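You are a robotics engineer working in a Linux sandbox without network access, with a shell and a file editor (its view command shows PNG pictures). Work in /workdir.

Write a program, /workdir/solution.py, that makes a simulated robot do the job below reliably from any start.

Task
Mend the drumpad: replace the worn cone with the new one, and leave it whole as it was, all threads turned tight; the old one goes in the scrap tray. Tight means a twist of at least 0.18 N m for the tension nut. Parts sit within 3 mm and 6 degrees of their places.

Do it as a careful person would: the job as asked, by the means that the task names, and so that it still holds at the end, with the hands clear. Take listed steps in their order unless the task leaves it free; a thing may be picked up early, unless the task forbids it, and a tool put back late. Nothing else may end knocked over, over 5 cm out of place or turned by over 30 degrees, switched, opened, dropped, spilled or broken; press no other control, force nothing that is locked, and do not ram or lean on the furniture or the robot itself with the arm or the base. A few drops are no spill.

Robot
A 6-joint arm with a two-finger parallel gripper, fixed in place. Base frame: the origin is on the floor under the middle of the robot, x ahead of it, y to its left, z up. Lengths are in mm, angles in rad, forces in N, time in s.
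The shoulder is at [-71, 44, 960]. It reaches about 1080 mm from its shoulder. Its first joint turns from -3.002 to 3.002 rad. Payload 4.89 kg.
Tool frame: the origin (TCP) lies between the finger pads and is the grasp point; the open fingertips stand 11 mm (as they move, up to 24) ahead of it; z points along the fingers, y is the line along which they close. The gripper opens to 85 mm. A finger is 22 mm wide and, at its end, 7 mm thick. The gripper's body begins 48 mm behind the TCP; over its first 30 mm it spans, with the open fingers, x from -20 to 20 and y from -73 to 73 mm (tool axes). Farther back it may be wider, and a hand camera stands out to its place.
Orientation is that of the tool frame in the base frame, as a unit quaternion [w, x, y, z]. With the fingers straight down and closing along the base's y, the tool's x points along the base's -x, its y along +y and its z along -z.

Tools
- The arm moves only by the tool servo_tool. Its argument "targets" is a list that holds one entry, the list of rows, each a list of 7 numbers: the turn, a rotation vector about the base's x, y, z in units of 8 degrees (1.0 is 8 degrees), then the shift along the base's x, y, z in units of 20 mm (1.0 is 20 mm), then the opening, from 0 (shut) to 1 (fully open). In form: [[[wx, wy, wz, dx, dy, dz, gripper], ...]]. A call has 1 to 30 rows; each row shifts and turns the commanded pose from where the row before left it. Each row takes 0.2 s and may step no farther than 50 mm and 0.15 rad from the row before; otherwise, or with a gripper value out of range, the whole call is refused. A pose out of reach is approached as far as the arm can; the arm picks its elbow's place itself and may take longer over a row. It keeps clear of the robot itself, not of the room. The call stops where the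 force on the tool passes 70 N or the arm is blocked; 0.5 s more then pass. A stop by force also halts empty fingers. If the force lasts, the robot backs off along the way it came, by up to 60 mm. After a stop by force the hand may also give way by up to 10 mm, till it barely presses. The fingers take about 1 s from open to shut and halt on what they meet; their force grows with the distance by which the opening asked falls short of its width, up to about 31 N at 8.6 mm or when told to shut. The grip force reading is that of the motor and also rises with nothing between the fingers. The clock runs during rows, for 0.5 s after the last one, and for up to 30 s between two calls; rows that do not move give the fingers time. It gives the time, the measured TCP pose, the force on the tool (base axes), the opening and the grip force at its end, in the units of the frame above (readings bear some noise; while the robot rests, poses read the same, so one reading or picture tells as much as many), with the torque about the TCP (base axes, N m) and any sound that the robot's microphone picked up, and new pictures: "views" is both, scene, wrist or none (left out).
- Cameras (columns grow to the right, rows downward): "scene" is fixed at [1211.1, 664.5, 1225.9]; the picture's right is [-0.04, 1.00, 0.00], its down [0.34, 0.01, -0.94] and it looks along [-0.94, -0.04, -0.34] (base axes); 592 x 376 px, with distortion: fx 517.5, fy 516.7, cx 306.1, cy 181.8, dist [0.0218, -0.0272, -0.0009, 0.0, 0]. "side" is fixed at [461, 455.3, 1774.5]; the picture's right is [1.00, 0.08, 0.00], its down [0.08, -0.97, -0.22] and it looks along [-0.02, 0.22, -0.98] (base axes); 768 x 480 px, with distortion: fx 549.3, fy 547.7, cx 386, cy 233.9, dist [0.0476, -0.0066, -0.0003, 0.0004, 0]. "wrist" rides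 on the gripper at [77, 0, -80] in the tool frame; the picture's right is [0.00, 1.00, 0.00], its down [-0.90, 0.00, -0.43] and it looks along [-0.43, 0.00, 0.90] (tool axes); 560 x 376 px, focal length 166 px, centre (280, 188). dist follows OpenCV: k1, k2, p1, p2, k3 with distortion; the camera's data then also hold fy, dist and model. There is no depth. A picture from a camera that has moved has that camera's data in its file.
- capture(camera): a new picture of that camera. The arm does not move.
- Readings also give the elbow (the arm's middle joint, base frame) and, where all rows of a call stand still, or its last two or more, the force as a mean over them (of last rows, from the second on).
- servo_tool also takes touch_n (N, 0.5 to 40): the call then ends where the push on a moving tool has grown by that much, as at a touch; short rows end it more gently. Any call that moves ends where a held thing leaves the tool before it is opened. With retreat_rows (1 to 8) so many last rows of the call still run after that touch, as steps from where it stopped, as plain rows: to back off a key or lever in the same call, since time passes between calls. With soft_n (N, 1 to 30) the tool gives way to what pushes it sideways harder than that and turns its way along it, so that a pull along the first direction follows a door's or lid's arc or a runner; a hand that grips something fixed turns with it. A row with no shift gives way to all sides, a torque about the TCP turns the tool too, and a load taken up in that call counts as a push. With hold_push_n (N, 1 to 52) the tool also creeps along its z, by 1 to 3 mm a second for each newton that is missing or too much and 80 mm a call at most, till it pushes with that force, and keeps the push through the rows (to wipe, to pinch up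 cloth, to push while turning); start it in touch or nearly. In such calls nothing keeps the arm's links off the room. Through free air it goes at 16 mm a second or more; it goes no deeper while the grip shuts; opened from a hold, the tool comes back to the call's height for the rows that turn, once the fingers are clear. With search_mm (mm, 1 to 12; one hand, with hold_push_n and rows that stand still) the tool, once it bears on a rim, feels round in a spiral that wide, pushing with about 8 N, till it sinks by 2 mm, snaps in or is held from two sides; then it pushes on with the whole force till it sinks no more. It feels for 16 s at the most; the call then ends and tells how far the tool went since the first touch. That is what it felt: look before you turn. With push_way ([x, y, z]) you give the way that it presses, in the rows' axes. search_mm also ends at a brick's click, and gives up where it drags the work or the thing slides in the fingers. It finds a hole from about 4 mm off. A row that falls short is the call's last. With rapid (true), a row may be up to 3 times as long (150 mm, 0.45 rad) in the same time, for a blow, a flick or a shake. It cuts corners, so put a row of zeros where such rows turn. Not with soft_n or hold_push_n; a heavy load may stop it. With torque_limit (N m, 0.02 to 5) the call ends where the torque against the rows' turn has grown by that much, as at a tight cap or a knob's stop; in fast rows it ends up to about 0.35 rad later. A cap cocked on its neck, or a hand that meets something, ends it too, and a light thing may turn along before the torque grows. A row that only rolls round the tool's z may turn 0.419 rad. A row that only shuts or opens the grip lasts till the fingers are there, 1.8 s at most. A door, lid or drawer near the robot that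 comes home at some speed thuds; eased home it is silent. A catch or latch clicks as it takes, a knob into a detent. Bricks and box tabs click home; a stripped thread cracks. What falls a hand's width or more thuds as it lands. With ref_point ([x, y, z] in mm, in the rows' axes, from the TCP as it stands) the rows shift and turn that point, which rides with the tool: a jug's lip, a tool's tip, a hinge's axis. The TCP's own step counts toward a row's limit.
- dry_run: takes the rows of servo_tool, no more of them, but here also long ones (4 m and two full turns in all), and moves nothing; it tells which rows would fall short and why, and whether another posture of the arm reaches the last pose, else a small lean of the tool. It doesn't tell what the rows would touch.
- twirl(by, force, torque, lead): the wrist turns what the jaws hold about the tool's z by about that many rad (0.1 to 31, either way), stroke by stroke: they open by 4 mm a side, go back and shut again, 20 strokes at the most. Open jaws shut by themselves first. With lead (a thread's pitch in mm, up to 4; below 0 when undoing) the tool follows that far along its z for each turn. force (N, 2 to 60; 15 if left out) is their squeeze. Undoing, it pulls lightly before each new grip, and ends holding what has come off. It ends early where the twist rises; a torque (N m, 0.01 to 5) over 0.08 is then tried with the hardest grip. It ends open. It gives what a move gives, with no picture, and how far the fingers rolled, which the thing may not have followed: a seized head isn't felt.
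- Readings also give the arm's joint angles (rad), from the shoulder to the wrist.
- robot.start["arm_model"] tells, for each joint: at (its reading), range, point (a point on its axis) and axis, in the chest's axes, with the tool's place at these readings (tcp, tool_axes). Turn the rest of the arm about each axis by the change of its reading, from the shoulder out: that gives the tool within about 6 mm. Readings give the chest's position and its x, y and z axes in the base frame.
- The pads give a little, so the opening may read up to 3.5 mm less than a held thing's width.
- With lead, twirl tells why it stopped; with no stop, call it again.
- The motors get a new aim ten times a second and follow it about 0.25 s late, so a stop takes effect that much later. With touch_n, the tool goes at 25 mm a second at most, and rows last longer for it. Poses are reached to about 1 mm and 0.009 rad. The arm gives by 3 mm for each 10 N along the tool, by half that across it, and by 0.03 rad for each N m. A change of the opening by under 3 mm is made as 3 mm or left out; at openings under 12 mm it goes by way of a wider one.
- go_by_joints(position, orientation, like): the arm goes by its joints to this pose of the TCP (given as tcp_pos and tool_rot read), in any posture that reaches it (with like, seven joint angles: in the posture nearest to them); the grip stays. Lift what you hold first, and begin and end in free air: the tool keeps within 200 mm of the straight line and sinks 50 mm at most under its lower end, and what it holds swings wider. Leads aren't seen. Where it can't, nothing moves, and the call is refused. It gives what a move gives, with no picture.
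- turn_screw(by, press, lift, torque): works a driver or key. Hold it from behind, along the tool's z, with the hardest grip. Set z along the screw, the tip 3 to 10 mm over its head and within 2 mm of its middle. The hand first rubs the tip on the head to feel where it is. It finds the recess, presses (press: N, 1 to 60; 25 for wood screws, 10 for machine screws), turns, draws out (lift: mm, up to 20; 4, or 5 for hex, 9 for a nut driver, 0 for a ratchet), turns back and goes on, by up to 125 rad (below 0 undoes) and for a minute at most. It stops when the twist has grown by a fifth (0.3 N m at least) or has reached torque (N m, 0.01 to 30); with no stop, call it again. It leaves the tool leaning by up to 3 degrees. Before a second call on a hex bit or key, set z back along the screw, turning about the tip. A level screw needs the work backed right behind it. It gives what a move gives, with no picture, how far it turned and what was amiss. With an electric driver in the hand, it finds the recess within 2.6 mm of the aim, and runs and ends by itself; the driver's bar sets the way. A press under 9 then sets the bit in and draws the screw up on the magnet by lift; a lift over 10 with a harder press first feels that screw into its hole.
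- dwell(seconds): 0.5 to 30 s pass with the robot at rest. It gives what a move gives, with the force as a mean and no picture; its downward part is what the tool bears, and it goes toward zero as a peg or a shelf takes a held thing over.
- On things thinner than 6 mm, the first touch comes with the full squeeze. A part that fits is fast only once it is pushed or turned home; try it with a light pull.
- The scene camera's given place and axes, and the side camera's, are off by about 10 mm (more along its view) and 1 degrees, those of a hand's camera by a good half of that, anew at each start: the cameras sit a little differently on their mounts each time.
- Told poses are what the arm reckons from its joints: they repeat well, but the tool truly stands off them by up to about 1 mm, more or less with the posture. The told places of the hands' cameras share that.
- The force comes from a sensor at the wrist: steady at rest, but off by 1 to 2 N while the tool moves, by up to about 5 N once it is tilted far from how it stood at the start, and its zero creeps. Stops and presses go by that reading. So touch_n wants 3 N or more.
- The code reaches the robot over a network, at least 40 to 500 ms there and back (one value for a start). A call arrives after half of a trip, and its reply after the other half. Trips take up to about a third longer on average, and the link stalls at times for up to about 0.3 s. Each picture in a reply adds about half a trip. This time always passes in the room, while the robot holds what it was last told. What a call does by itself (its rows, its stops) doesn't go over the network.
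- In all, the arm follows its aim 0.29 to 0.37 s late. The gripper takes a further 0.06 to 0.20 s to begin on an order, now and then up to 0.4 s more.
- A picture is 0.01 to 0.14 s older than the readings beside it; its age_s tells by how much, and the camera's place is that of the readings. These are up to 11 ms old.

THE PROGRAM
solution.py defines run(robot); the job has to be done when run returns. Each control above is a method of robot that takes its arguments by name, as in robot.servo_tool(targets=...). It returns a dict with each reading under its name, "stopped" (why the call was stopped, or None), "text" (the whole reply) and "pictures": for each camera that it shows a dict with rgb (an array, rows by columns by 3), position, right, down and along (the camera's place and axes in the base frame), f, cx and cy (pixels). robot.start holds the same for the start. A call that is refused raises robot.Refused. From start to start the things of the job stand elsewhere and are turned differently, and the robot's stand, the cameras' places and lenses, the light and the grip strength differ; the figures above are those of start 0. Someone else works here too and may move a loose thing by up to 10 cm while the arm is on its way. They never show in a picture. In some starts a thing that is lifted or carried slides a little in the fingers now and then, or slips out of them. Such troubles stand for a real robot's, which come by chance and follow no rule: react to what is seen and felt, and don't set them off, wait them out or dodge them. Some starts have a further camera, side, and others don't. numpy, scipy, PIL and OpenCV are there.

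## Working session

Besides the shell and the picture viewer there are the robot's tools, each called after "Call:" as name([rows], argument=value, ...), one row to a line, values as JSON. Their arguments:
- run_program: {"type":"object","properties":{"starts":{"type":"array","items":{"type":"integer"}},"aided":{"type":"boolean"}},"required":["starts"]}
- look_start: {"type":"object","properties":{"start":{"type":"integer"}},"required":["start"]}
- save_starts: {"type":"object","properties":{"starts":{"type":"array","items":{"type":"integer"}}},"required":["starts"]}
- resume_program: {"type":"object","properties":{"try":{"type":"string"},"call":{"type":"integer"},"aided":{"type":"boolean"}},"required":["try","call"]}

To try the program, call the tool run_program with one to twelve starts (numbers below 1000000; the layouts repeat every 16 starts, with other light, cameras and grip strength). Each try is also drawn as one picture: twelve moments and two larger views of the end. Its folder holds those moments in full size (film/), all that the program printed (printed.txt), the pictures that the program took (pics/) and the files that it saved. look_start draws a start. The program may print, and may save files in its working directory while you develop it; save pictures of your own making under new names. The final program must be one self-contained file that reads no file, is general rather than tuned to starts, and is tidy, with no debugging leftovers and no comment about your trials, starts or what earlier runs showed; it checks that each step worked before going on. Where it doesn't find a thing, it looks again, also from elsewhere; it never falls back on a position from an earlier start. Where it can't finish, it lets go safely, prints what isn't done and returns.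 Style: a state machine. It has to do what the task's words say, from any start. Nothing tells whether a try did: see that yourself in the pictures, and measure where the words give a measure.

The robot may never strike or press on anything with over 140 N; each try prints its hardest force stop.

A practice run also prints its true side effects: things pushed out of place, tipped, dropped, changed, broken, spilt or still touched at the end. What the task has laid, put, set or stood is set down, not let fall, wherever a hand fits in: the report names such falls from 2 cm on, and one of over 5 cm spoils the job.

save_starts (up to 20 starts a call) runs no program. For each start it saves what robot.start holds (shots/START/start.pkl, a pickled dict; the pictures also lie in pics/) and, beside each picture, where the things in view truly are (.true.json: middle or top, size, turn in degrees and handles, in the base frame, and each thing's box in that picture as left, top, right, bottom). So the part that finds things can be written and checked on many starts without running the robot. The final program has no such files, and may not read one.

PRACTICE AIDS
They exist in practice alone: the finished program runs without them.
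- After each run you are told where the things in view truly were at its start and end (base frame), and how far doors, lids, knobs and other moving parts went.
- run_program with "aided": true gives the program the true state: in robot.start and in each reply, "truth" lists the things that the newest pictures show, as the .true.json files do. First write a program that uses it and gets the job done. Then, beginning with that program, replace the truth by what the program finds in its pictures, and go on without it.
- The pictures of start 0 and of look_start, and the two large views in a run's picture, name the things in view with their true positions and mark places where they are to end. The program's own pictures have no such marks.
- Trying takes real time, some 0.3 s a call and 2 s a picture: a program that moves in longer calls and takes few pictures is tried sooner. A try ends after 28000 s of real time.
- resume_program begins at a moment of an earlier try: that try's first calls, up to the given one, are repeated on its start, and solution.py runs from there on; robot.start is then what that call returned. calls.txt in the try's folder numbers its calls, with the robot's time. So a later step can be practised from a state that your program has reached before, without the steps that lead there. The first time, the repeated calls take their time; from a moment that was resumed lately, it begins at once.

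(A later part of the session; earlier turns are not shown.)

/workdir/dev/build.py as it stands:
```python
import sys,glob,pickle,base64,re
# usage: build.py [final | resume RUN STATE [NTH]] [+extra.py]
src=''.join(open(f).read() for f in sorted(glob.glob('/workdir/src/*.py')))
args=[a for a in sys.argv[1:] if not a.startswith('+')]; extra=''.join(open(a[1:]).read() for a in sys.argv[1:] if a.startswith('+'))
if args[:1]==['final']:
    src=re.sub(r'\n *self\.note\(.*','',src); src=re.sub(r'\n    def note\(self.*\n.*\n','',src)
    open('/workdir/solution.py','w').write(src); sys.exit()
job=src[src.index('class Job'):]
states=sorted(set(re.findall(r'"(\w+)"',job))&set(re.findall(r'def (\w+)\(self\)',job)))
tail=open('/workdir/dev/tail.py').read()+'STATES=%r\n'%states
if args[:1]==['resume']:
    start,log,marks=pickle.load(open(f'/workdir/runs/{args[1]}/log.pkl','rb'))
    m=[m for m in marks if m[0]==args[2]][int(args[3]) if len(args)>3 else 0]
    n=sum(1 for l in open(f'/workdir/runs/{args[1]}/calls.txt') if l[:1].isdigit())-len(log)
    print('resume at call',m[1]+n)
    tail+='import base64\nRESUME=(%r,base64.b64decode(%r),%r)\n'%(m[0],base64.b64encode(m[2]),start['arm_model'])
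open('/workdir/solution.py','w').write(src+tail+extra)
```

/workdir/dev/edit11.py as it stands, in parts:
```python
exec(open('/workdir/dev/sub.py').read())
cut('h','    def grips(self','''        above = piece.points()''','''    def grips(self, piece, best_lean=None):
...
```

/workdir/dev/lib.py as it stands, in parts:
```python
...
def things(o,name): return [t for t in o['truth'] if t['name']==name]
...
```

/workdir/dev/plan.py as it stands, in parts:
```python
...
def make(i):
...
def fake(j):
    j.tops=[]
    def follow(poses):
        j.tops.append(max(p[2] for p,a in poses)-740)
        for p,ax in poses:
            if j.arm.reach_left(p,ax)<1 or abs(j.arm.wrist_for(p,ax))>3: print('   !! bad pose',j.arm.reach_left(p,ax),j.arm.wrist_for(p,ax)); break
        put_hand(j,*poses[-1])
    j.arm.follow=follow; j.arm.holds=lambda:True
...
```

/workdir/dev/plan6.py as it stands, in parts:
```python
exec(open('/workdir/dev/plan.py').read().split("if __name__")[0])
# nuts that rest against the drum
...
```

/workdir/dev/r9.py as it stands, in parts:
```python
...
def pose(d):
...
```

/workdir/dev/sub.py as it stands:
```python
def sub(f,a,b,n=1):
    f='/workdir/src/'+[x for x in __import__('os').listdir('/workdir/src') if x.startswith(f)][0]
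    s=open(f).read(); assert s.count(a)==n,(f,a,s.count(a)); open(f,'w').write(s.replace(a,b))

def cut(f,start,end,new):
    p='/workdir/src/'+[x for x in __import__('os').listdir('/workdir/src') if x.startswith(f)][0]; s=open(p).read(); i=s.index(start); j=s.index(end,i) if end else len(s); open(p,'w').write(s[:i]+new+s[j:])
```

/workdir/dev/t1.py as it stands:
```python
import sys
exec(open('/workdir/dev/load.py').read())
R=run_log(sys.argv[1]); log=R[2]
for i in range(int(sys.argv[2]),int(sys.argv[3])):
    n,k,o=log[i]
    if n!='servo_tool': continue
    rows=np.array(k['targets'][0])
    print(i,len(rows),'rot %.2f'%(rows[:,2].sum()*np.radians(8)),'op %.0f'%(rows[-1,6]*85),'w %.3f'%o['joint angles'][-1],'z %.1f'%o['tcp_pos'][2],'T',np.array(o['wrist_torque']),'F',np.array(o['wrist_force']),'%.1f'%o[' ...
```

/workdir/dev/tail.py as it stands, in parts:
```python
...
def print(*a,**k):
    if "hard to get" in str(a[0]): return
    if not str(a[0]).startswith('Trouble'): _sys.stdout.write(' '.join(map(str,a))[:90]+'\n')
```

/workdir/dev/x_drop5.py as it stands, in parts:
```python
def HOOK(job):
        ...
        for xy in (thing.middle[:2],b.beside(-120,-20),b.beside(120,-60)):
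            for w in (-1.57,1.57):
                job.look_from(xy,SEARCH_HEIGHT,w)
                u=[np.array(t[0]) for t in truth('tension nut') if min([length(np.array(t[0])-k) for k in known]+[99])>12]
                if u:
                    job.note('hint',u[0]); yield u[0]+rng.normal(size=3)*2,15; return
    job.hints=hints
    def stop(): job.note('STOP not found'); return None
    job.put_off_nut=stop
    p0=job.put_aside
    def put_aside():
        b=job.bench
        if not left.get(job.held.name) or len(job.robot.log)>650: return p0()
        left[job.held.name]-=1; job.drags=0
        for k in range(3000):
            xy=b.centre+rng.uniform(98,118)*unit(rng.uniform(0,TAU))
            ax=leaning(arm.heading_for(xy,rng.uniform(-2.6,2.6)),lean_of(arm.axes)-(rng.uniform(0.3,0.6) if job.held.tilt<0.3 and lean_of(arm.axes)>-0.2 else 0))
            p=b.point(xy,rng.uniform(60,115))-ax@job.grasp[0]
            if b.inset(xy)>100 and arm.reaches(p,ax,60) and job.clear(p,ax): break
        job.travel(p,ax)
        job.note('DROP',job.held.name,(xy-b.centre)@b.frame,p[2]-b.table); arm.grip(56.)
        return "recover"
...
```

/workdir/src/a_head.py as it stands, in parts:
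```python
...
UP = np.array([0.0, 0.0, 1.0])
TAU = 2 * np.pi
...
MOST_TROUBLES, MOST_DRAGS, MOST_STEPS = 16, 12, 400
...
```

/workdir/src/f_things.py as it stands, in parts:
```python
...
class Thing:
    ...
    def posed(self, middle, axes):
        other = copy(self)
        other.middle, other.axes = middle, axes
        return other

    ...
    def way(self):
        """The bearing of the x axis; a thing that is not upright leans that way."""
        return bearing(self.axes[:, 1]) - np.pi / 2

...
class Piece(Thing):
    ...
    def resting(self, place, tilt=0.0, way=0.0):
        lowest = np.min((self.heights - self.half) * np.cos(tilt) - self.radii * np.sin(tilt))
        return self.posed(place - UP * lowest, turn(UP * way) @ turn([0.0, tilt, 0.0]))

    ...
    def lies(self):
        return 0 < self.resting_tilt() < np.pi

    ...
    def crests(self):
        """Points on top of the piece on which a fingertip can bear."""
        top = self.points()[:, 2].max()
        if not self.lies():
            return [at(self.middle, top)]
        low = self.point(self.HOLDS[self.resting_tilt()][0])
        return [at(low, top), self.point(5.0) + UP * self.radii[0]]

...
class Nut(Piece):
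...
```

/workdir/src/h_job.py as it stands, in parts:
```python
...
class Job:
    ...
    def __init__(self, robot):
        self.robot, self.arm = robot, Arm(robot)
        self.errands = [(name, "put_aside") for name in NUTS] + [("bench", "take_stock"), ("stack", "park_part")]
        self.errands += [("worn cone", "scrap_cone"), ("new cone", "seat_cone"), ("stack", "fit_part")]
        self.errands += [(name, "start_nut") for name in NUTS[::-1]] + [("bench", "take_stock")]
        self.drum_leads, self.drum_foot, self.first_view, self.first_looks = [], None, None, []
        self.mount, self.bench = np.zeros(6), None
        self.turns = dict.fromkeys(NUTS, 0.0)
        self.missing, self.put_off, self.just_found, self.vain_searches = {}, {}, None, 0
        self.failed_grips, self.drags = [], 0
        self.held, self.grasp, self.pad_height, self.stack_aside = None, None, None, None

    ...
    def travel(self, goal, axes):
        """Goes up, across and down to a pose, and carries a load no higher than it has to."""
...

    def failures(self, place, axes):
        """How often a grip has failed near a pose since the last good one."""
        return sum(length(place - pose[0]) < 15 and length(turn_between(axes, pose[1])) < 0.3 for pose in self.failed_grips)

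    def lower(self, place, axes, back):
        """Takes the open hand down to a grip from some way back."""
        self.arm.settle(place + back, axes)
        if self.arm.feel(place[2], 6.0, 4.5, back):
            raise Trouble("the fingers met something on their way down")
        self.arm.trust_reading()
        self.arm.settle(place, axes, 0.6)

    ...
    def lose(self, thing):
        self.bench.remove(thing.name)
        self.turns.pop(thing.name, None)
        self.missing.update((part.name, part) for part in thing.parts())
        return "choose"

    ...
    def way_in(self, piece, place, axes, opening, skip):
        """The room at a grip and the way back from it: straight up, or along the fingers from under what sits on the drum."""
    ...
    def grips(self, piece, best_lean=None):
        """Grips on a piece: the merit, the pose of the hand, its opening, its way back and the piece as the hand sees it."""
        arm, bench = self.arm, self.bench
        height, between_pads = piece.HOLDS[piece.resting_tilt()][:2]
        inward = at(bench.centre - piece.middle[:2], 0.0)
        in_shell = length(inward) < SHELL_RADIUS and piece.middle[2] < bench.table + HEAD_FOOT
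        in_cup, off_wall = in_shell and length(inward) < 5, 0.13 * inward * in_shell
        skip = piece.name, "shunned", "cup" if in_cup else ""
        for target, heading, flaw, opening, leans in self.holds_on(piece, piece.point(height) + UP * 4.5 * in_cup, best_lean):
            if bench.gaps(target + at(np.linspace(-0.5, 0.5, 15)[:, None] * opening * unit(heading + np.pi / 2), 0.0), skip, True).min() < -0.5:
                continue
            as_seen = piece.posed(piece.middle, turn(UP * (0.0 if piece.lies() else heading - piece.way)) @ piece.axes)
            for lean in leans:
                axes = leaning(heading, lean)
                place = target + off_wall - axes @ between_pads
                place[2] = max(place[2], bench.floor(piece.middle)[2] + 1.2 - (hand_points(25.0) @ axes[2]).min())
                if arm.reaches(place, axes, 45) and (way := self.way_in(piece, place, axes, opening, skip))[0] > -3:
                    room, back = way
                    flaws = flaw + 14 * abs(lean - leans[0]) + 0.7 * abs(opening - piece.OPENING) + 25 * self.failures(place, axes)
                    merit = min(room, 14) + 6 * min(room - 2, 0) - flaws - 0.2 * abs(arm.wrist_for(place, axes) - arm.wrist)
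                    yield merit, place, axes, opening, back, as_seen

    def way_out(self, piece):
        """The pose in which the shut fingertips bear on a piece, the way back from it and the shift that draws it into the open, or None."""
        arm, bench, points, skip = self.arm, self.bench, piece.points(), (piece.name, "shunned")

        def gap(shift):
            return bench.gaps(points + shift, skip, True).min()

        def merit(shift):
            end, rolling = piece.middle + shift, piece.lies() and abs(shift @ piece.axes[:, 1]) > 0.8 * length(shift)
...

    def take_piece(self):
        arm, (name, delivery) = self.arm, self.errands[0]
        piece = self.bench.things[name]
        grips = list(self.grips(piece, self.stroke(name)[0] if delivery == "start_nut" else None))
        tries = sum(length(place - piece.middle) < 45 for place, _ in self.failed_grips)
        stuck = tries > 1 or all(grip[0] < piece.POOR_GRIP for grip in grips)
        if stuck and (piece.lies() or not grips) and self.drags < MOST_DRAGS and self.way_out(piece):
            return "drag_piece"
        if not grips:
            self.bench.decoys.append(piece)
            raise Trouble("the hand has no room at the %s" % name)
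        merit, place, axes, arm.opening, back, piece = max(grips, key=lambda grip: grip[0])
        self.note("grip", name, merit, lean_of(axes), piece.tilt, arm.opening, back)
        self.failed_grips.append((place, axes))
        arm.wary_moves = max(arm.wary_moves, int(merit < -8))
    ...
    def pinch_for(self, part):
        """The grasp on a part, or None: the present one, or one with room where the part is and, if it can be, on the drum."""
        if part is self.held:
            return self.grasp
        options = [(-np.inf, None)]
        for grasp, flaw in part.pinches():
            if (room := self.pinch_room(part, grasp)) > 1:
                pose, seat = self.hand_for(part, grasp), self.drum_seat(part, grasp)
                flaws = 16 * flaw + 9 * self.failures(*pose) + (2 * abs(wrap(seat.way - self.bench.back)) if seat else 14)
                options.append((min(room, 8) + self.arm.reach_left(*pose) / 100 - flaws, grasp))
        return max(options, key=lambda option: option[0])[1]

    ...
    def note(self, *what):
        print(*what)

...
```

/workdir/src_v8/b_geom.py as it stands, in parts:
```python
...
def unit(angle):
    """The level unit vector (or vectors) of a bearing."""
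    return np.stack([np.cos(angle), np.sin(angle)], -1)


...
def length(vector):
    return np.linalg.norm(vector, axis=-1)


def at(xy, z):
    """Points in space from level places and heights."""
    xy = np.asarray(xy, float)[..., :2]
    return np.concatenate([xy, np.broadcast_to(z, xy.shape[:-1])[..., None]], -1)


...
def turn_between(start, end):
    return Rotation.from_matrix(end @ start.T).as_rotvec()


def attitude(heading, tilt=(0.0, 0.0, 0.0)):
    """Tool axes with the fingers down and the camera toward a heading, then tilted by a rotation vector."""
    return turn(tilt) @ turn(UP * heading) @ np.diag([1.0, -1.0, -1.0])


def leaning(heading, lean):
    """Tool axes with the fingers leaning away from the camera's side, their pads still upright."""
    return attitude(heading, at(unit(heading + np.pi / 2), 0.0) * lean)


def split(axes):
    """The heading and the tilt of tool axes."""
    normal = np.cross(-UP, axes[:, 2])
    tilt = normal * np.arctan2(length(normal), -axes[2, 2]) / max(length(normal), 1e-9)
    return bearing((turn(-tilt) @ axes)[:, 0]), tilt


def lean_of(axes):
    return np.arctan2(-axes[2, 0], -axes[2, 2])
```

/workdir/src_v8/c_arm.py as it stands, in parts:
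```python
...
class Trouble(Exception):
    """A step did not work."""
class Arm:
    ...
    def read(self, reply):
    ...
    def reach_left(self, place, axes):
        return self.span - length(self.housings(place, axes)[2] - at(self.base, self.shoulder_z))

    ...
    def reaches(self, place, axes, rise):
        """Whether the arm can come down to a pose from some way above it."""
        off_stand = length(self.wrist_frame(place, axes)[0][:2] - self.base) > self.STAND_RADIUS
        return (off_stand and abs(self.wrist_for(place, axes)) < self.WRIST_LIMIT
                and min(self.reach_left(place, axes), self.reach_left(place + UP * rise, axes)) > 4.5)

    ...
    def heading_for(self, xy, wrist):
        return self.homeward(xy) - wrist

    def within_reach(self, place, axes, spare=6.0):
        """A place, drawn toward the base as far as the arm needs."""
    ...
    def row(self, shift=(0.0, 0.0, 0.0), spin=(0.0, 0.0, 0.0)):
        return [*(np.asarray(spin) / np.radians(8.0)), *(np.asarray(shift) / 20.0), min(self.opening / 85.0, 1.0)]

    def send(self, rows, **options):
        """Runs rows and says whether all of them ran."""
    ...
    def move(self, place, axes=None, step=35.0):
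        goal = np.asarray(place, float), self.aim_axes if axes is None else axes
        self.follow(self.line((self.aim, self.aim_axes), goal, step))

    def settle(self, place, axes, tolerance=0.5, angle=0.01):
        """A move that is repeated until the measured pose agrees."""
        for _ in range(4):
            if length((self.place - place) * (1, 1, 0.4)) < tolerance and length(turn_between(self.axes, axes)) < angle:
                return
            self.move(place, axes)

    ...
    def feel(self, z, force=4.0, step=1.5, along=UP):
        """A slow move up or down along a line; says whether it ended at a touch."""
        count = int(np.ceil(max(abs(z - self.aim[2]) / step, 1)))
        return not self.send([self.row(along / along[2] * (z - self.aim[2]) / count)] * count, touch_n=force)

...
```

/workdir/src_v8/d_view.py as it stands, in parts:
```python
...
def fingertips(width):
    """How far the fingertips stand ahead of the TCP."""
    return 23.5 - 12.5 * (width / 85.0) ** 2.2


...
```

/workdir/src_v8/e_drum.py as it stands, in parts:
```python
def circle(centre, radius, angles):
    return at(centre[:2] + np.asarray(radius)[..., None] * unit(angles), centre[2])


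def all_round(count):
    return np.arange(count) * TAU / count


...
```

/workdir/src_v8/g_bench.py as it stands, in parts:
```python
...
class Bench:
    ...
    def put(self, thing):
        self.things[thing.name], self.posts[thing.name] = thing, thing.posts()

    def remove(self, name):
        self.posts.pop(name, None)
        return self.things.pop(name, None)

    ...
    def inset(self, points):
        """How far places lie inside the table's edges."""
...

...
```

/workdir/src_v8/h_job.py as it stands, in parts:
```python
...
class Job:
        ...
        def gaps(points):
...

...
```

```bash
cd /workdir; for s in 176 177 178 179 180 181; do echo "== $s"; grep -E 'DROP|TRUTH| grip | drag |touched|dragged|!!|STOP' runs/039_start$s/notes.txt | grep -v 'first nut' | cut -c1-135 | head -48; done
```

```text
== 176
 223 #73 DROP second nut [-107.459   40.811] 130.051
 251 #85    TRUTH ([310.0, 672.0, 751.0], 76, 76.0) [-120.985   57.005] 133.742
 251 #85 drag [310.423 671.712 751.468] -3.333 [ 10.424 -30.255   0.   ] -0.0 [0. 0. 6.] 51.173
 270 #88 touched [ 0.01   0.326 -1.073]
 274 #89 dragged [  9.71  -30.974  -3.473] None [-0.5  0.5  0.3]
 298 #100    TRUTH ([314.0, 667.0, 751.0], 77, 83.0) [-121.557   50.422] 131.6
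 298 #100 grip second nut -17.211 -0.0 1.33 28.0 [ 0.     0.    29.999]
 328 #110 DROP second nut [-79.901  86.368] 93.026
 356 #122    TRUTH ([313.0, 742.0, 757.0], 180, 41.0) [-68.961 104.869] 125.512
 356 #122 grip second nut 3.455 0.62 3.142 46.0 [ 0.     0.    24.882]
 378 #131 DROP second nut [-108.032   46.176] 122.287
 405 #143    TRUTH ([329.0, 678.0, 757.0], 180, 31.0) [-103.084   48.065] 113.738
 405 #143 grip second nut 0.173 0.3 3.142 46.0 [ 0.     0.    20.676]
 426 #152 DROP second nut [-89.097  75.836] 140.445
 452 #164    TRUTH ([319.0, 707.0, 757.0], 180, 106.0) [-89.751  75.193] 117.087
 452 #164 grip second nut 8.68 0.7 3.142 46.0 [ 0.     0.    25.767]
 464 #168 !! take_piece Trouble('the grip on the second nut reads 24.8 mm')
 488 #179    TRUTH ([319.0, 707.0, 757.0], 180, 106.0) [-89.571  74.978] 116.81
 497 #183 grip second nut 3.217 0.3 3.142 46.0 [ 0.     0.    20.676]
 519 #190 DROP second nut [-94.124 -62.186] 138.589
 559 #209    TRUTH ([411.0, 548.0, 755.0], 77, 115.0) [-137.044 -101.526] 170.554
 559 #209 grip second nut -0.487 -0.72 1.33 46.0 [ 0.     0.    28.974]
== 177
  64 #30    TRUTH ([805.0, 383.0, 758.0], 0, 97.0) [-60.257  84.745] 103.984
 250 #85 DROP second nut [-28.384 101.948] 120.356
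 279 #97    TRUTH ([833.0, 399.0, 751.0], 76, -118.0) [-32.522 100.115] 105.265
 279 #97 drag [832.556 398.793 750.868] -1.209 [-11.327  29.928   0.   ] -0.17 [ 0.     0.    18.485] 40.21
 304 #106 touched [0.412 0.225 7.09 ]
 308 #107 dragged [-11.088  29.225   4.29 ] None [-0.9 -0.7 -0.4]
 326 #117    TRUTH ([833.0, 399.0, 751.0], 76, -118.0) [-32.238 100.139] 105.2
 326 #117 drag [832.84  398.817 750.868] -1.239 [-10.424  30.255   0.   ] -0.17 [ 0.     0.    18.485] 40.21
 355 #127 touched [0.085 0.278 6.99 ]
 359 #128 dragged [-10.515  30.778   4.59 ] None [-0.8 -0.4 -0.6]
 376 #138    TRUTH ([833.0, 399.0, 751.0], 76, -118.0) [-32.63  100.096] 105.28
 376 #138 drag [832.449 398.775 750.868] -1.209 [-11.327  29.928   0.   ] -0.17 [ 0.     0.    18.485] 40.21
 405 #150 touched [0.519 0.444 7.09 ]
 409 #151 dragged [-12.081  29.344   4.09 ] None [-0.8 -0.4 -0.6]
 426 #161    TRUTH ([833.0, 399.0, 751.0], 76, -118.0) [-32.339 100.184] 105.274
 426 #161 drag [832.74  398.862 750.868] -1.209 [-11.327  29.928   0.   ] -0.17 [ 0.     0.    18.485] 40.21
 456 #172 touched [0.528 0.056 6.79 ]
 460 #173 dragged [-11.472  28.956   4.39 ] None [-1.  -0.3 -0.8]
 479 #183    TRUTH ([833.0, 399.0, 751.0], 76, -119.0) [-32.785 100.048] 105.283
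 479 #183 drag [832.293 398.727 750.868] -1.209 [-11.327  29.928   0.   ] -0.17 [ 0.     0.    18.485] 40.21
 504 #191 touched [0.475 0.392 6.99 ]
 508 #192 dragged [-11.425  29.792   3.89 ] None [-0.7 -0.4 -0.7]
 527 #202    TRUTH ([833.0, 399.0, 751.0], 76, -119.0) [-32.288 100.093] 105.172
 527 #202 drag [832.791 398.772 750.868] -1.209 [-11.327  29.928   0.   ] -0.17 [ 0.     0.    18.485] 40.21
 553 #210 touched [ 0.678 -0.053  7.09 ]
 557 #211 dragged [-12.422  29.747   4.09 ] None [-0.4 -0.3 -0.5]
 575 #221    TRUTH ([833.0, 399.0, 751.0], 76, -119.0) [-32.292 100.097] 105.177
 575 #221 drag [832.786 398.776 750.868] -1.239 [-10.424  30.255   0.   ] -0.17 [ 0.     0.    18.485] 40.21
 601 #231 touched [-0.16   0.319  7.09 ]
 605 #232 dragged [-10.66   30.819   3.79 ] None [-1.3 -0.3 -0.5]
 622 #242    TRUTH ([833.0, 399.0, 751.0], 76, -119.0) [-32.376 100.154] 105.257
 622 #242 drag [832.703 398.833 750.868] -1.209 [-11.327  29.928   0.   ] -0.17 [ 0.     0.    18.485] 40.21
 649 #252 touched [0.565 0.086 6.89 ]
 653 #253 dragged [-12.035  29.786   4.39 ] None [-0.9 -0.7 -0.5]
 671 #263    TRUTH ([833.0, 399.0, 751.0], 76, -119.0) [-32.696 100.113] 105.317
 671 #263 drag [832.382 398.792 750.868] -1.209 [-11.327  29.928   0.   ] -0.17 [ 0.     0.    18.485] 40.21
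 701 #274 touched [-0.015  0.326  7.09 ]
 705 #275 dragged [-12.015  29.826   3.69 ] None [-1.3 -0.6 -0.1]
 723 #285    TRUTH ([833.0, 399.0, 751.0], 76, -119.0) [-32.228 100.235] 105.289
 723 #285 drag [832.85  398.914 750.868] -1.209 [-11.327  29.928   0.   ] -0.17 [ 0.     0.    18.485] 40.21
 748 #294 touched [0.217 0.505 6.89 ]
 752 #295 dragged [-12.283  29.205   4.19 ] None [-1.2 -0.9 -0.6]
 770 #305    TRUTH ([833.0, 399.0, 751.0], 76, -119.0) [-32.26  100.308] 105.368
 770 #305 drag [832.819 398.986 750.868] -1.209 [-11.327  29.928   0.   ] -0.17 [ 0.     0.    18.485] 40.21
 796 #315 touched [0.048 0.432 6.99 ]
 800 #316 dragged [-11.952  29.232   4.19 ] None [-1.7 -0.8 -0.3]
 818 #326    TRUTH ([833.0, 399.0, 751.0], 76, -119.0) [-32.43  100.202] 105.319
 818 #326 drag [832.648 398.881 750.868] -1.209 [-11.327  29.928   0.   ] -0.17 [ 0.     0.    18.485] 40.21
== 178
 217 #80 DROP second nut [ 33.725 107.264] 114.549
 262 #100    TRUTH ([438.0, 759.0, 751.0], 76, -138.0) [85.108 26.371] 89.1
 262 #100 drag [441.264 760.83  751.968] -3.897 [30.647  9.206  0.   ] -0.0 [0. 0. 6.] 51.173
 280 #106 !! drag_piece Trouble('the fingers met something on their way down')
 343 #133 STOP not found
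== 179
 257 #85 DROP second nut [80.3   58.596] 133.541
 291 #98    TRUTH ([399.0, 880.0, 751.0], 76, -33.0) [88.578 40.265] 97.301
 291 #98 drag [399.364 878.955 751.268] 1.047 [-27.713  16.      0.   ] 0.34 [0. 0. 6.] 53.496
 315 #106 touched [ 0.37   0.043 -1.496]
 319 #107 dragged [-27.83   15.543  -4.096] None [-0.7  0.6  1. ]
 340 #117    TRUTH ([388.0, 884.0, 751.0], 76, -61.0) [84.905 51.38 ] 99.241
 340 #117 drag [388.917 884.238 751.268] 1.209 [-29.928  11.327   0.   ] 0.34 [0. 0. 6.] 53.496
 361 #123 touched [ 0.35   0.036 -0.896]
 365 #124 dragged [-29.25   10.736  -3.496] None [-0.5  0.7  0.9]
 386 #134    TRUTH ([377.0, 887.0, 751.0], 77, -177.0) [79.065 61.721] 100.304
 386 #134 drag [377.482 887.444 751.268] 1.379 [-31.413   6.1     0.   ] 0.34 [0. 0. 6.] 53.496
 407 #139 touched [-0.011  0.583 -1.296]
 411 #140 dragged [-31.011   5.883  -3.796] None [-0.6  0.   0.2]
 432 #150    TRUTH ([365.0, 888.0, 751.0], 76, 177.0) [71.072 70.567] 100.154
 432 #150 drag [365.576 888.071 751.268] 1.541 [-31.986   0.96    0.   ] -0.34 [0. 0. 6.] 53.496
 446 #153 touched [-0.448  0.768 -0.996]
 450 #154 dragged [-33.248   1.168  -3.196] None [-0.5 -0.2  0.7]
 476 #165    TRUTH ([353.0, 886.0, 751.0], 76, 150.0) [61.297 77.954] 99.167
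 476 #165 drag [353.438 886.407 751.268] -4.582 [-31.73   -4.148   0.   ] 0.17 [0. 0. 6.] 52.695
 501 #173 touched [ 0.152  0.242 -0.995]
 505 #174 dragged [-32.148  -3.758  -2.595] None [0.1 0.6 0.5]
 524 #184    TRUTH ([348.0, 884.0, 751.0], 76, 57.0) [56.282 80.913] 98.563
 524 #184 drag [347.796 884.965 751.268] -4.491 [-31.216  -7.04    0.   ] -0.17 [0. 0. 6.] 52.695
 544 #191 touched [-0.112  0.029 -0.895]
 548 #192 dragged [-31.712  -7.471  -3.095] None [-0.3  0.5  0.1]
 572 #203    TRUTH ([337.0, 879.0, 751.0], 76, 29.0) [45.561 83.69 ] 95.288
 572 #203 drag [338.24  879.367 751.268] -4.159 [-31.986  -0.96    0.   ] 0.17 [0. 0. 6.] 52.695
 591 #206 touched [-0.33   0.34  -1.195]
 595 #207 dragged [-32.13   -0.66   -3.495] None [0.3 0.4 0.1]
 614 #217    TRUTH ([330.0, 879.0, 753.0], 90, 27.0) [39.691 89.182] 97.616
 614 #217 drag [330.206 879.117 753.   ] -4.319 [-25.405  19.458   0.   ] -0.17 [0. 0. 6.] 50.622
 635 #224 touched [ 0.17   0.156 -0.422]
 639 #225 dragged [-25.03   19.356  -2.622] None [0.2 0.2 0.2]
 663 #236    TRUTH ([316.0, 900.0, 757.0], 180, 54.0) [ 45.411 113.987] 122.7
 663 #236 grip second nut -17.968 -0.3 3.142 46.0 [ 0.     0.    17.721]
 682 #241 DROP second nut [-92.308  54.469] 140.525
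 710 #253    TRUTH ([262.0, 762.0, 757.0], 180, 178.0) [-91.147  54.497] 106.197
 710 #253 grip second nut 12.304 0.7 3.142 46.0 [ 0.     0.    25.767]
 733 #261 DROP second nut [-100.147  -57.178] 133.05
 774 #280    TRUTH ([450.0, 656.0, 751.0], 77, -116.0) [ -33.055 -154.049] 157.555
 774 #280 grip second nut -0.174 -0.3 1.33 46.0 [ 0.     0.    27.134]
 794 #289 DROP second nut [-113.216    4.562] 122.066
 825 #301    TRUTH ([230.0, 725.0, 757.0], 180, -17.0) [-140.058   50.521] 148.891
 825 #301 grip second nut 13.804 0.7 3.142 46.0 [ 0.     0.    25.767]
 844 #307 DROP second nut [-74.654 -87.642] 130.328
 886 #326    TRUTH ([369.0, 678.0, 757.0], 180, 40.0) [-74.177 -80.488] 109.456
 886 #326 grip second nut 6.546 0.7 3.142 46.0 [ 0.     0.    25.767]
 941 #344 grip second nut 10.004 -0.62 1.571 46.0 [ 0.     0.    27.731]
== 180
 211 #70 DROP second nut [63.843 97.412] 123.681
 236 #82    TRUTH ([292.0, 868.0, 751.0], 76, -136.0) [ 55.249 107.275] 120.666
 236 #82 grip second nut -9.718 -0.0 1.33 44.0 [ 0.     0.    25.306]
 252 #87 DROP second nut [-19.407 109.337] 129.378
 279 #99    TRUTH ([214.0, 803.0, 757.0], 180, -51.0) [-46.203 117.219] 125.996
 279 #99 grip second nut 3.54 0.62 3.142 46.0 [ 0.     0.    24.882]
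 300 #108 DROP second nut [-67.006  75.405] 134.82
 325 #120    TRUTH ([230.0, 759.0, 757.0], 180, 2.0) [-65.642  74.759] 99.488
 325 #120 grip second nut 3.685 0.62 3.142 46.0 [ 0.     0.    24.882]
 344 #128 DROP second nut [-69.541  84.253] 131.959
 371 #140    TRUTH ([207.0, 746.0, 751.0], 76, -167.0) [-91.075  81.88 ] 122.471
 371 #140 grip second nut -22.692 -0.3 1.33 52.0 [ 0.     0.    26.176]
 397 #149 DROP second nut [-99.515 -35.152] 131.352
 433 #171    TRUTH ([196.0, 673.0, 755.0], 77, 114.0) [-150.252   38.968] 155.223
 433 #171 drag [196.733 674.239 756.068] 0.222 [-21.704  23.514   0.   ] -0.0 [0. 0. 6.] 55.173
 459 #176 touched [ 0.248 -0.055 -1.573]
 463 #177 dragged [-22.052  23.245  -1.273] None [ 1.2 -1.5  5.9]
 498 #195    TRUTH ([187.0, 681.0, 755.0], 77, 116.0) [-151.052   50.512] 159.274
 498 #195 drag [188.011 681.842 756.068] 0.232 [-21.939  23.296   0.   ] -0.0 [0. 0. 6.] 55.173
 525 #199 touched [ 0.174  0.519 -1.473]
 529 #200 dragged [-21.326  23.519  -1.573] None [ 2.5 -2.1  5.1]
 546 #210    TRUTH ([172.0, 696.0, 755.0], 77, 116.0) [-149.572   71.726] 165.881
 546 #210 grip second nut -11.123 -0.0 1.33 44.0 [ 0.     0.    25.306]
 554 #212 !! take_piece Trouble('the fingers met something on their way down')
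 584 #224    TRUTH ([172.0, 696.0, 755.0], 77, 116.0) [-149.795   71.31 ] 165.902
 612 #238    TRUTH None [-145.332   27.817] 147.97
 612 #238 drag [174.205 697.449 752.068] 0.292 [ 23.296 -21.939   0.   ] -0.0 [0. 0. 6.] 51.173
 643 #246 touched [0.238 0.576 2.527]
 647 #247 dragged [ 23.838 -22.424   0.227] None [-0.3 -0.5  1. ]
 668 #258    TRUTH ([173.0, 689.0, 756.0], 83, 127.0) [-154.124   65.082] 167.302
 668 #258 drag [175.542 689.982 756.068] 0.232 [-21.939  23.296   0.   ] -0.17 [0. 0. 6.] 56.695
 689 #263 touched [ 0.668  0.229 -2.095]
 693 #264 dragged [-21.832  23.929  -4.295] None [-0.1 -1.4  0.9]
 711 #274    TRUTH ([169.0, 703.0, 755.0], 77, 119.0) [-148.14    78.575] 167.689
 711 #274 drag [170.243 703.759 756.068] 0.262 [-22.627  22.627   0.   ] -0.0 [0. 0. 6.] 55.173
 739 #280 touched [ 0.433  0.253 -1.273]
 743 #281 dragged [-21.467  22.053  -1.273] None [ 1.9 -1.6  5.6]
 759 #291    TRUTH ([160.0, 712.0, 755.0], 77, 121.0) [-149.063   90.333] 174.298
 759 #291 drag [161.283 711.427 752.068] 0.262 [-22.627  22.627   0.   ] -0.17 [0. 0. 6.] 52.695
 784 #299 touched [ 0.512 -0.204  2.705]
 788 #300 dragged [-21.888  22.196   0.405] None [ 0.2 -0.8  0. ]
 806 #310    TRUTH ([155.0, 721.0, 755.0], 77, 121.0) [-144.318  102.608] 177.076
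 806 #310 grip second nut -9.356 -0.0 1.33 44.0 [ 0.     0.    25.306]
 814 #312 !! take_piece Trouble('the fingers met something on their way down')
 845 #324    TRUTH ([155.0, 721.0, 755.0], 77, 121.0) [-144.977  102.493] 177.548
 872 #338    TRUTH None [-140.055   60.702] 152.643
 872 #338 drag [155.582 722.92  752.068] 0.302 [ 23.514 -21.704   0.   ] -0.0 [0. 0. 6.] 51.173
 900 #345 touched [0.459 0.029 2.827]
== 181
 212 #82 DROP second nut [-21.997 101.866] 133.503
 238 #94    TRUTH ([110.0, 709.0, 751.0], 76, 36.0) [-135.978  122.154] 182.789
 238 #94 grip second nut 6.671 -0.3 1.571 46.0 [ 0.     0.    26.191]
 250 #99 DROP second nut [-21.421 103.136] 126.123
 279 #111    TRUTH ([84.0, 687.0, 751.0], 76, 44.0) [-171.262  126.95 ] 213.183
 279 #111 grip second nut 6.915 -0.3 1.33 46.0 [ 0.     0.    27.134]
 301 #120 DROP second nut [-108.919    4.044] 123.538
 340 #146    TRUTH ([138.0, 671.0, 751.0], 76, -66.0) [-142.308   77.145] 161.873
 340 #146 grip second nut 6.319 -0.3 1.33 46.0 [ 0.     0.    27.134]
 357 #152 DROP second nut [  3.08  116.629] 124.027
 380 #164    TRUTH ([211.0, 839.0, 757.0], 180, 44.0) [ 27.529 145.061] 147.65
 380 #164 grip second nut 3.643 -0.0 3.142 46.0 [ 0.     0.    16.062]
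 400 #174 DROP second nut [ 72.933 -91.714] 136.877
 424 #186    TRUTH ([410.0, 703.0, 757.0], 180, 40.0) [ 71.775 -91.848] 116.567
 424 #186 grip second nut 12.384 0.7 3.142 46.0 [ 0.     0.    25.767]
 488 #203 grip second nut 10.411 -0.62 1.571 46.0 [ 0.     0.    27.731]
 524 #220 grip second nut 13.974 -0.84 1.571 46.0 [ 0.     0.    28.269]
```

```bash
cd /workdir; python dev/t1.py 039_start177 97 110 | cut -c1-170; python dev/t1.py 039_start178 100 108 | cut -c1-170; grep -A30 'drag_piece Tr' runs/039_start178/notes.txt | cut -c1-140; python - <<'E'
from PIL import Image
import glob
fs=sorted(glob.glob('/workdir/runs/039_start177/pics/*wrist.png'))
print(len(fs))
g=sorted(glob.glob('/workdir/runs/039_start178/pics/*wrist.png'))
sel=fs[-3:]+g[-3:]
W=Image.new('RGB',(560*3,376*2))
for i,f in enumerate(sel): W.paste(Image.open(f),(560*(i%3),376*(i//3)))
W.save('/workdir/v/n1.png')
E
```

```text
97 30 rot 3.50 op 0 w -1.353 z 861.0 T [-0.04 -0.23  0.03] F [-1.5  0.2  0.2] 0.0 
98 2 rot 0.00 op 0 w -1.353 z 803.8 T [ 0.   -0.19  0.04] F [-1.3 -0.1  0. ] 0.0 
99 1 rot 0.00 op 0 w -1.353 z 803.8 T [ 0.   -0.22  0.03] F [-1.5 -0.2 -0.2] 0.0 
100 5 rot 0.00 op 0 w -1.351 z 786.9 T [-0.09 -0.19  0.03] F [-1.   0.1  2.4] 0.0 
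101 1 rot 0.00 op 0 w -1.365 z 786.8 T [-0.15 -0.15  0.05] F [-0.2  0.3  6.1] 0.0 
102 1 rot -0.00 op 0 w -1.356 z 786.7 T [-0.16 -0.25 -0.03] F [-1.7 -0.3  8.7] 0.0 
103 1 rot 0.00 op 0 w -1.358 z 786.9 T [-0.19 -0.2   0.02] F [-2.7 -0.8 10.7] 0.0 
104 1 rot 0.00 op 0 w -1.356 z 786.6 T [-0.25 -0.21 -0.02] F [-2.4 -0.9 14.2] 0.0 
105 11 rot 0.00 op 0 w -1.356 z 787.1 T [-0.09 -0.22  0.01] F [-1.7  0.   2. ] 0.0 stopped in row 4: the force on
106 15 rot 0.00 op 0 w -1.321 z 784.3 T [ 0.06 -0.14  0.02] F [-0.9 -0.7 -0.4] 0.0 
107 1 rot -0.00 op 0 w -1.321 z 790.1 T [-0.04 -0.17  0.01] F [-1.1  0.  -1. ] 0.0 
108 2 rot -0.00 op 0 w -1.321 z 808.8 T [-0.06 -0.18  0.  ] F [-1.3  0.1 -1. ] 0.0 
109 8 rot 0.17 op 85 w -1.573 z 979.6 T [-0.05 -0.14 -0.01] F [-1.   0.4 -0.6] 85.1 
100 28 rot 3.11 op 0 w -0.986 z 806.2 T [ 0.11  0.15 -0.04] F [1.4 4.  4.9] 0.0 
101 1 rot 0.00 op 0 w -0.986 z 803.8 T [-0.14  0.09 -0.05] F [2.  8.1 6.1] 0.0 
102 1 rot 0.00 op 0 w -0.995 z 803.8 T [-0.06  0.11 -0.1 ] F [0.9 9.7 6.7] 0.0 
103 1 rot -0.00 op 0 w -0.991 z 803.6 T [-0.17  0.3  -0.14] F [ 2.2 15.5  6.2] 0.0 
104 1 rot 0.00 op 0 w -0.990 z 803.6 T [-0.23  0.28 -0.15] F [ 2.8 16.8  5.8] 0.0 
105 2 rot 0.00 op 0 w -0.988 z 802.3 T [ 0.13  0.08 -0.01] F [ 2.1  1.9 -0.4] 0.0 stopped in row 2: the force on
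106 2 rot 0.00 op 0 w -0.988 z 803.4 T [ 0.15  0.04 -0.02] F [ 0.4  0.3 -0.1] 0.0 
107 1 rot 0.00 op 14 w -0.986 z 804.5 T [-0.1   0.02 -0.09] F [ 9.2 13.9 -0.6] 12.0 
 280 #106 !! drag_piece Trouble('the fingers met something on their way down')
 280 #106 > recover second nut
 284 #109 > search bench
 292 #111 hint [438. 759. 751.]
 306 #117 close [441.07  762.08  751.968] 1.33 -3.987 0.178
 306 #117 > search bench
 313 #119 hint [438. 759. 751.]
 324 #125 close [441.135 762.171 751.968] 1.33 -3.957 0.181
 324 #125 > search bench
 331 #127 hint [438. 759. 751.]
 343 #133 close [435.104 756.043 751.968] 1.33 -3.927 0.119
 343 #133 > put_off_nut bench
 343 #133 STOP not found
227
```

View /workdir/v/n1.png

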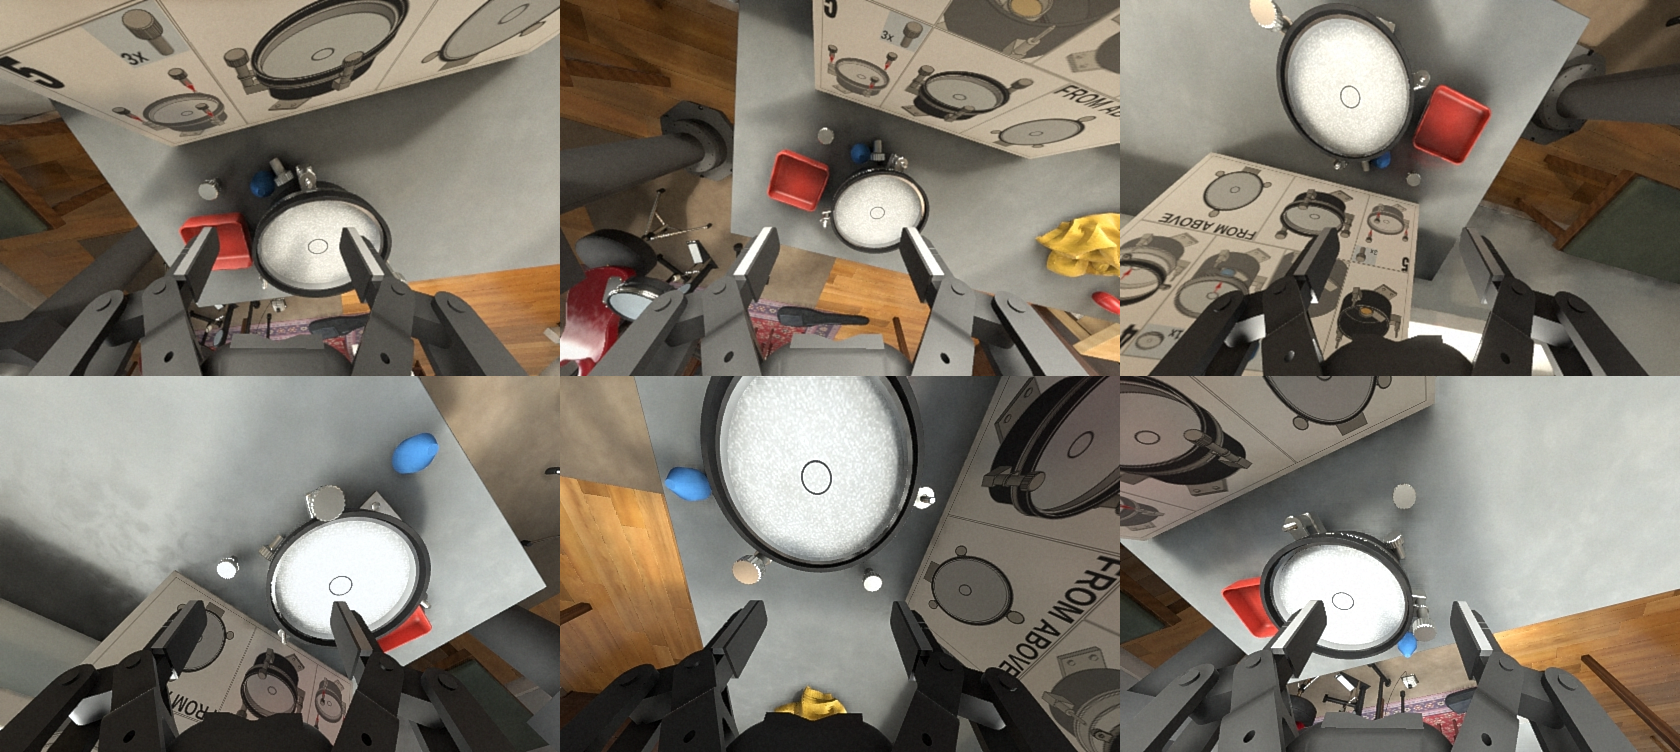

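```bash
cd /workdir; python - <<'E'
exec(open('dev/sub.py').read())
cut('h','    def way_out(self, piece):','    def take_piece(self):','''    def free_shifts(self, piece):
        """The shifts that take a piece no deeper among other things, each with how open the place is at which it ends."""
        bench, points, skip = self.bench, piece.points(), (piece.name, "shunned")

        def crowding(shift):
            return np.maximum(3 - bench.gaps(points + shift, skip, True), 0).sum()

        def openness(end):
            around = np.minimum(bench.gaps(circle(end, 30.0, all_round(12)), skip), 50).mean()
            return around + min(bench.inset(end), 70) + min(self.arm.reach_left(end, attitude(0.0)), 40)

        for shift in at(32 * unit(piece.way + all_round(12)), 0.0):
            gain = openness(piece.middle + shift) - openness(piece.middle)
            if gain > -3 and max(crowding(shift * part) for part in np.arange(1, 7) / 6) < crowding(0.0) + 4:
                yield shift, gain

    def bearings_on(self, piece):
        """Poses in which the shut fingertips bear on a piece, with the place of the touch across them, their room and the way back."""
        for crest, wrist, lean in product(piece.crests(), np.arange(-14, 15) * 0.2, np.arange(-5, 5) * 0.17):
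            axes = leaning(self.arm.heading_for(crest, wrist), lean)
            for edge in (11 * np.sign(lean),) if lean else (0, -8, 8):
                place = crest - axes @ (edge, 0.0, fingertips(0))
                if self.arm.reaches(place, axes, 45):
                    yield place, axes, edge, *self.way_in(piece, place, axes, 0.0, (piece.name, "shunned"))

    def way_out(self, piece):
        """The pose of the hand, its way back and the shift with which the fingertips draw a piece into the open, or None."""
        bearings, ways, skip = sorted(self.bearings_on(piece), key=lambda way: -way[3])[:150], [], (piece.name, "shunned")
        for (shift, gain), (place, axes, edge, room, back) in product(self.free_shifts(piece), bearings):
            if room > -3.5 and self.arm.reaches(place + shift, axes, 45):
                room = min(room, self.room(place + shift / 2, axes, 0.0, skip, True), self.way_in(piece, place + shift, axes, 0.0, skip)[0])
                rolls = piece.lies() and abs(shift @ piece.axes[:, 1]) > 0.8 * length(shift)
                merit = gain + 6 * rolls + 0.4 * edge * axes[:, 0] @ shift / length(shift) + place[2] / 2 - 12 * abs(lean_of(axes))
                merit += min(room, 5) + 6 * min(room - 1, 0) - 15 * repeats(self.drags, piece.middle, axes)
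                ways += [(merit, place, axes, back, shift)] * int(room > -3.5)
        return max(ways, key=lambda way: way[0])[1:] if ways else None

    def drag_piece(self):
        arm, piece = self.arm, self.bench.things[self.errands[0][0]]
        place, axes, back, shift = self.way_out(piece)
        print("The %s is hard to get at and is drawn into the open." % piece.name)
        self.note("drag", piece.middle, piece.way, shift, lean_of(axes), back, place[2] - self.bench.table)
        self.drags.append((piece.middle, axes))
        self.failed_grips, arm.opening, arm.wary_moves = [], 0.0, 1
        self.travel(place + UP * 5 + back, axes)
        arm.settle(place + UP * 5 + back, axes, 1.0)
        if not arm.feel(place[2] + 5, 6.0, 4.5, back) and not arm.feel(place[2] - 6, 3.5, 1.2):
            raise Trouble("the fingers don't feel the %s" % piece.name)
        self.note("touched", arm.place - place)
        if arm.place[2] < place[2] + 5:
            arm.send([arm.row(-UP * 2)] + [arm.row(shift / 14)] * 14, touch_n=12)
            self.note("dragged", arm.place - place, arm.stopped, arm.reply["wrist_force"])
        arm.move(arm.aim + UP * 6)
        arm.move(arm.within_reach(arm.aim + back, arm.aim_axes, 2.0), step=10.0)
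        return self.lose(piece.posed(piece.middle + shift / 3, piece.axes))

''')
cut('h','    def failures(self, place, axes):','    def lower(self, place, axes, back):','')
s=open('src/h_job.py').read()
s=s.replace('self.failures(place, axes)','repeats(self.failed_grips, place, axes)').replace('self.failures(*pose)','repeats(self.failed_grips, *pose)')
s=s.replace('self.drags < MOST_DRAGS','len(self.drags) < MOST_DRAGS').replace('self.failed_grips, self.drags = [], 0','self.failed_grips, self.drags = [], []')
open('src/h_job.py','w').write(s)
sub('b','''def lean_of(axes):
    return np.arctan2(-axes[2, 0], -axes[2, 2])
''','''def lean_of(axes):
    return np.arctan2(-axes[2, 0], -axes[2, 2])


def repeats(poses, place, axes):
    """How many of some poses are close to one."""
    return sum(length(place - pose[0]) < 15 and length(turn_between(axes, pose[1])) < 0.3 for pose in poses)
''')
E
grep -n 'failures' src/*.py; sed -i 's/job.drags=0/job.drags=[]/' dev/x_drop5.py; timeout 570 python dev/plan6.py | tail -8
cat > dev/plan8.py <<'E'
exec(open('/workdir/dev/plan.py').read().split("if __name__")[0])
rng=np.random.default_rng(2); none=0; out=0; N=0
for i in range(16):
    j=make(i); b=j.bench; fake(j); b.remove('first nut'); b.remove('second nut'); tray=b.things['tray']; o=[]
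    for k in range(4):
        while True:
            n=Nut('second nut').resting(tray.middle+UP*4+tray.axes@at(rng.uniform(-42,42,2),0.),1.33,rng.uniform(0,TAU))
            if 43<np.abs((n.points()-tray.middle)@tray.axes)[:,:2].max()<46.5: break
        b.put(n); g=list(j.grips(n)); m=max(g,key=lambda g:g[0])[0] if g else -99; w=j.way_out(n) if m<-25 else None; N+=1
        far=w and np.abs((n.points()+w[3]-tray.middle)@tray.axes)[:,:2].max()
        o.append('%.0f%s'%(m,' r%.0f'%far if w else '')); none+=m<-60 and not w; out+=bool(w) and far>49
    print(i,o)
print(N,none,out)
E
timeout 400 python dev/plan8.py
```

```text
9 76:-16 76:-r 76:-15 76:-25 180:- 76:6 76:- 76:-r 1.9
10 76:-26r 76:- 76:-16 0:- 180:-r 76:-15 76:5 76:4 0.0
11 180:-0 76:-r 76:-r 76:9 76:-r 76:-r 180:- 76:-r 2.5
12 76:-20 76:-42r 76:-19 76:-15 76:- 180:-24 76:-45r 180:- 0.5
13 180:-19 76:-12 76:-r 76:-r 76:-51r 76:-r 76:-10 0:1 0.0
14 0:-4 76:-r 76:-27 76:-r 76:-51r 76:-41r 0:-33r 76:-r 1.2
15 76:-16 76:-4 76:-r 76:-r 76:-r 180:12 76:-r 76:-r 1.3
grip 0.5625 good 0.4296875 none at all 0.09375
0 ['-8', '-43 r28', '-37 r31', '-45 r25']
1 ['-14', '-19', '-14', '-6']
2 ['-49 r21', '-18', '-19', '-23']
3 ['-25', '-32 r31', '-28 r21', '-45 r24']
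4 ['-17', '-21', '-17', '-57 r33']
5 ['-44 r30', '-42 r21', '-15', '-52 r31']
6 ['-13', '-40 r27', '-52 r24', '-7']
7 ['-38 r24', '-28 r30', '-99 r38', '-30 r43']
8 ['-27 r24', '-34 r21', '-36 r33', '-21']
9 ['-37 r20', '-99 r23', '-11', '-32 r21']
10 ['-9', '-33 r29', '-55 r27', '-31 r41']
11 ['-28 r26', '-30 r25', '-32 r28', '-1']
12 ['-43 r37', '-11', '-38 r25', '-35 r44']
13 ['-9', '-38 r26', '-39 r33', '-99 r23']
14 ['-29 r42', '-14', '-15', '-43 r24']
15 ['-19', '-46 r29', '-16', '-47 r24']
64 0 0
```

```bash
cd /workdir; python - <<'E'
s=open('dev/x_drop5.py').read()
s=s.replace("job.put_off_nut=stop","job.put_off_nut=stop\n    def print(*a): pass\n    globals()['print']=print")
open('dev/x_drop5.py','w').write(s)
E
python dev/build.py +dev/x_drop5.py; python -c "import ast;ast.parse(open('/workdir/solution.py').read())"
```

```text
(no output)
```

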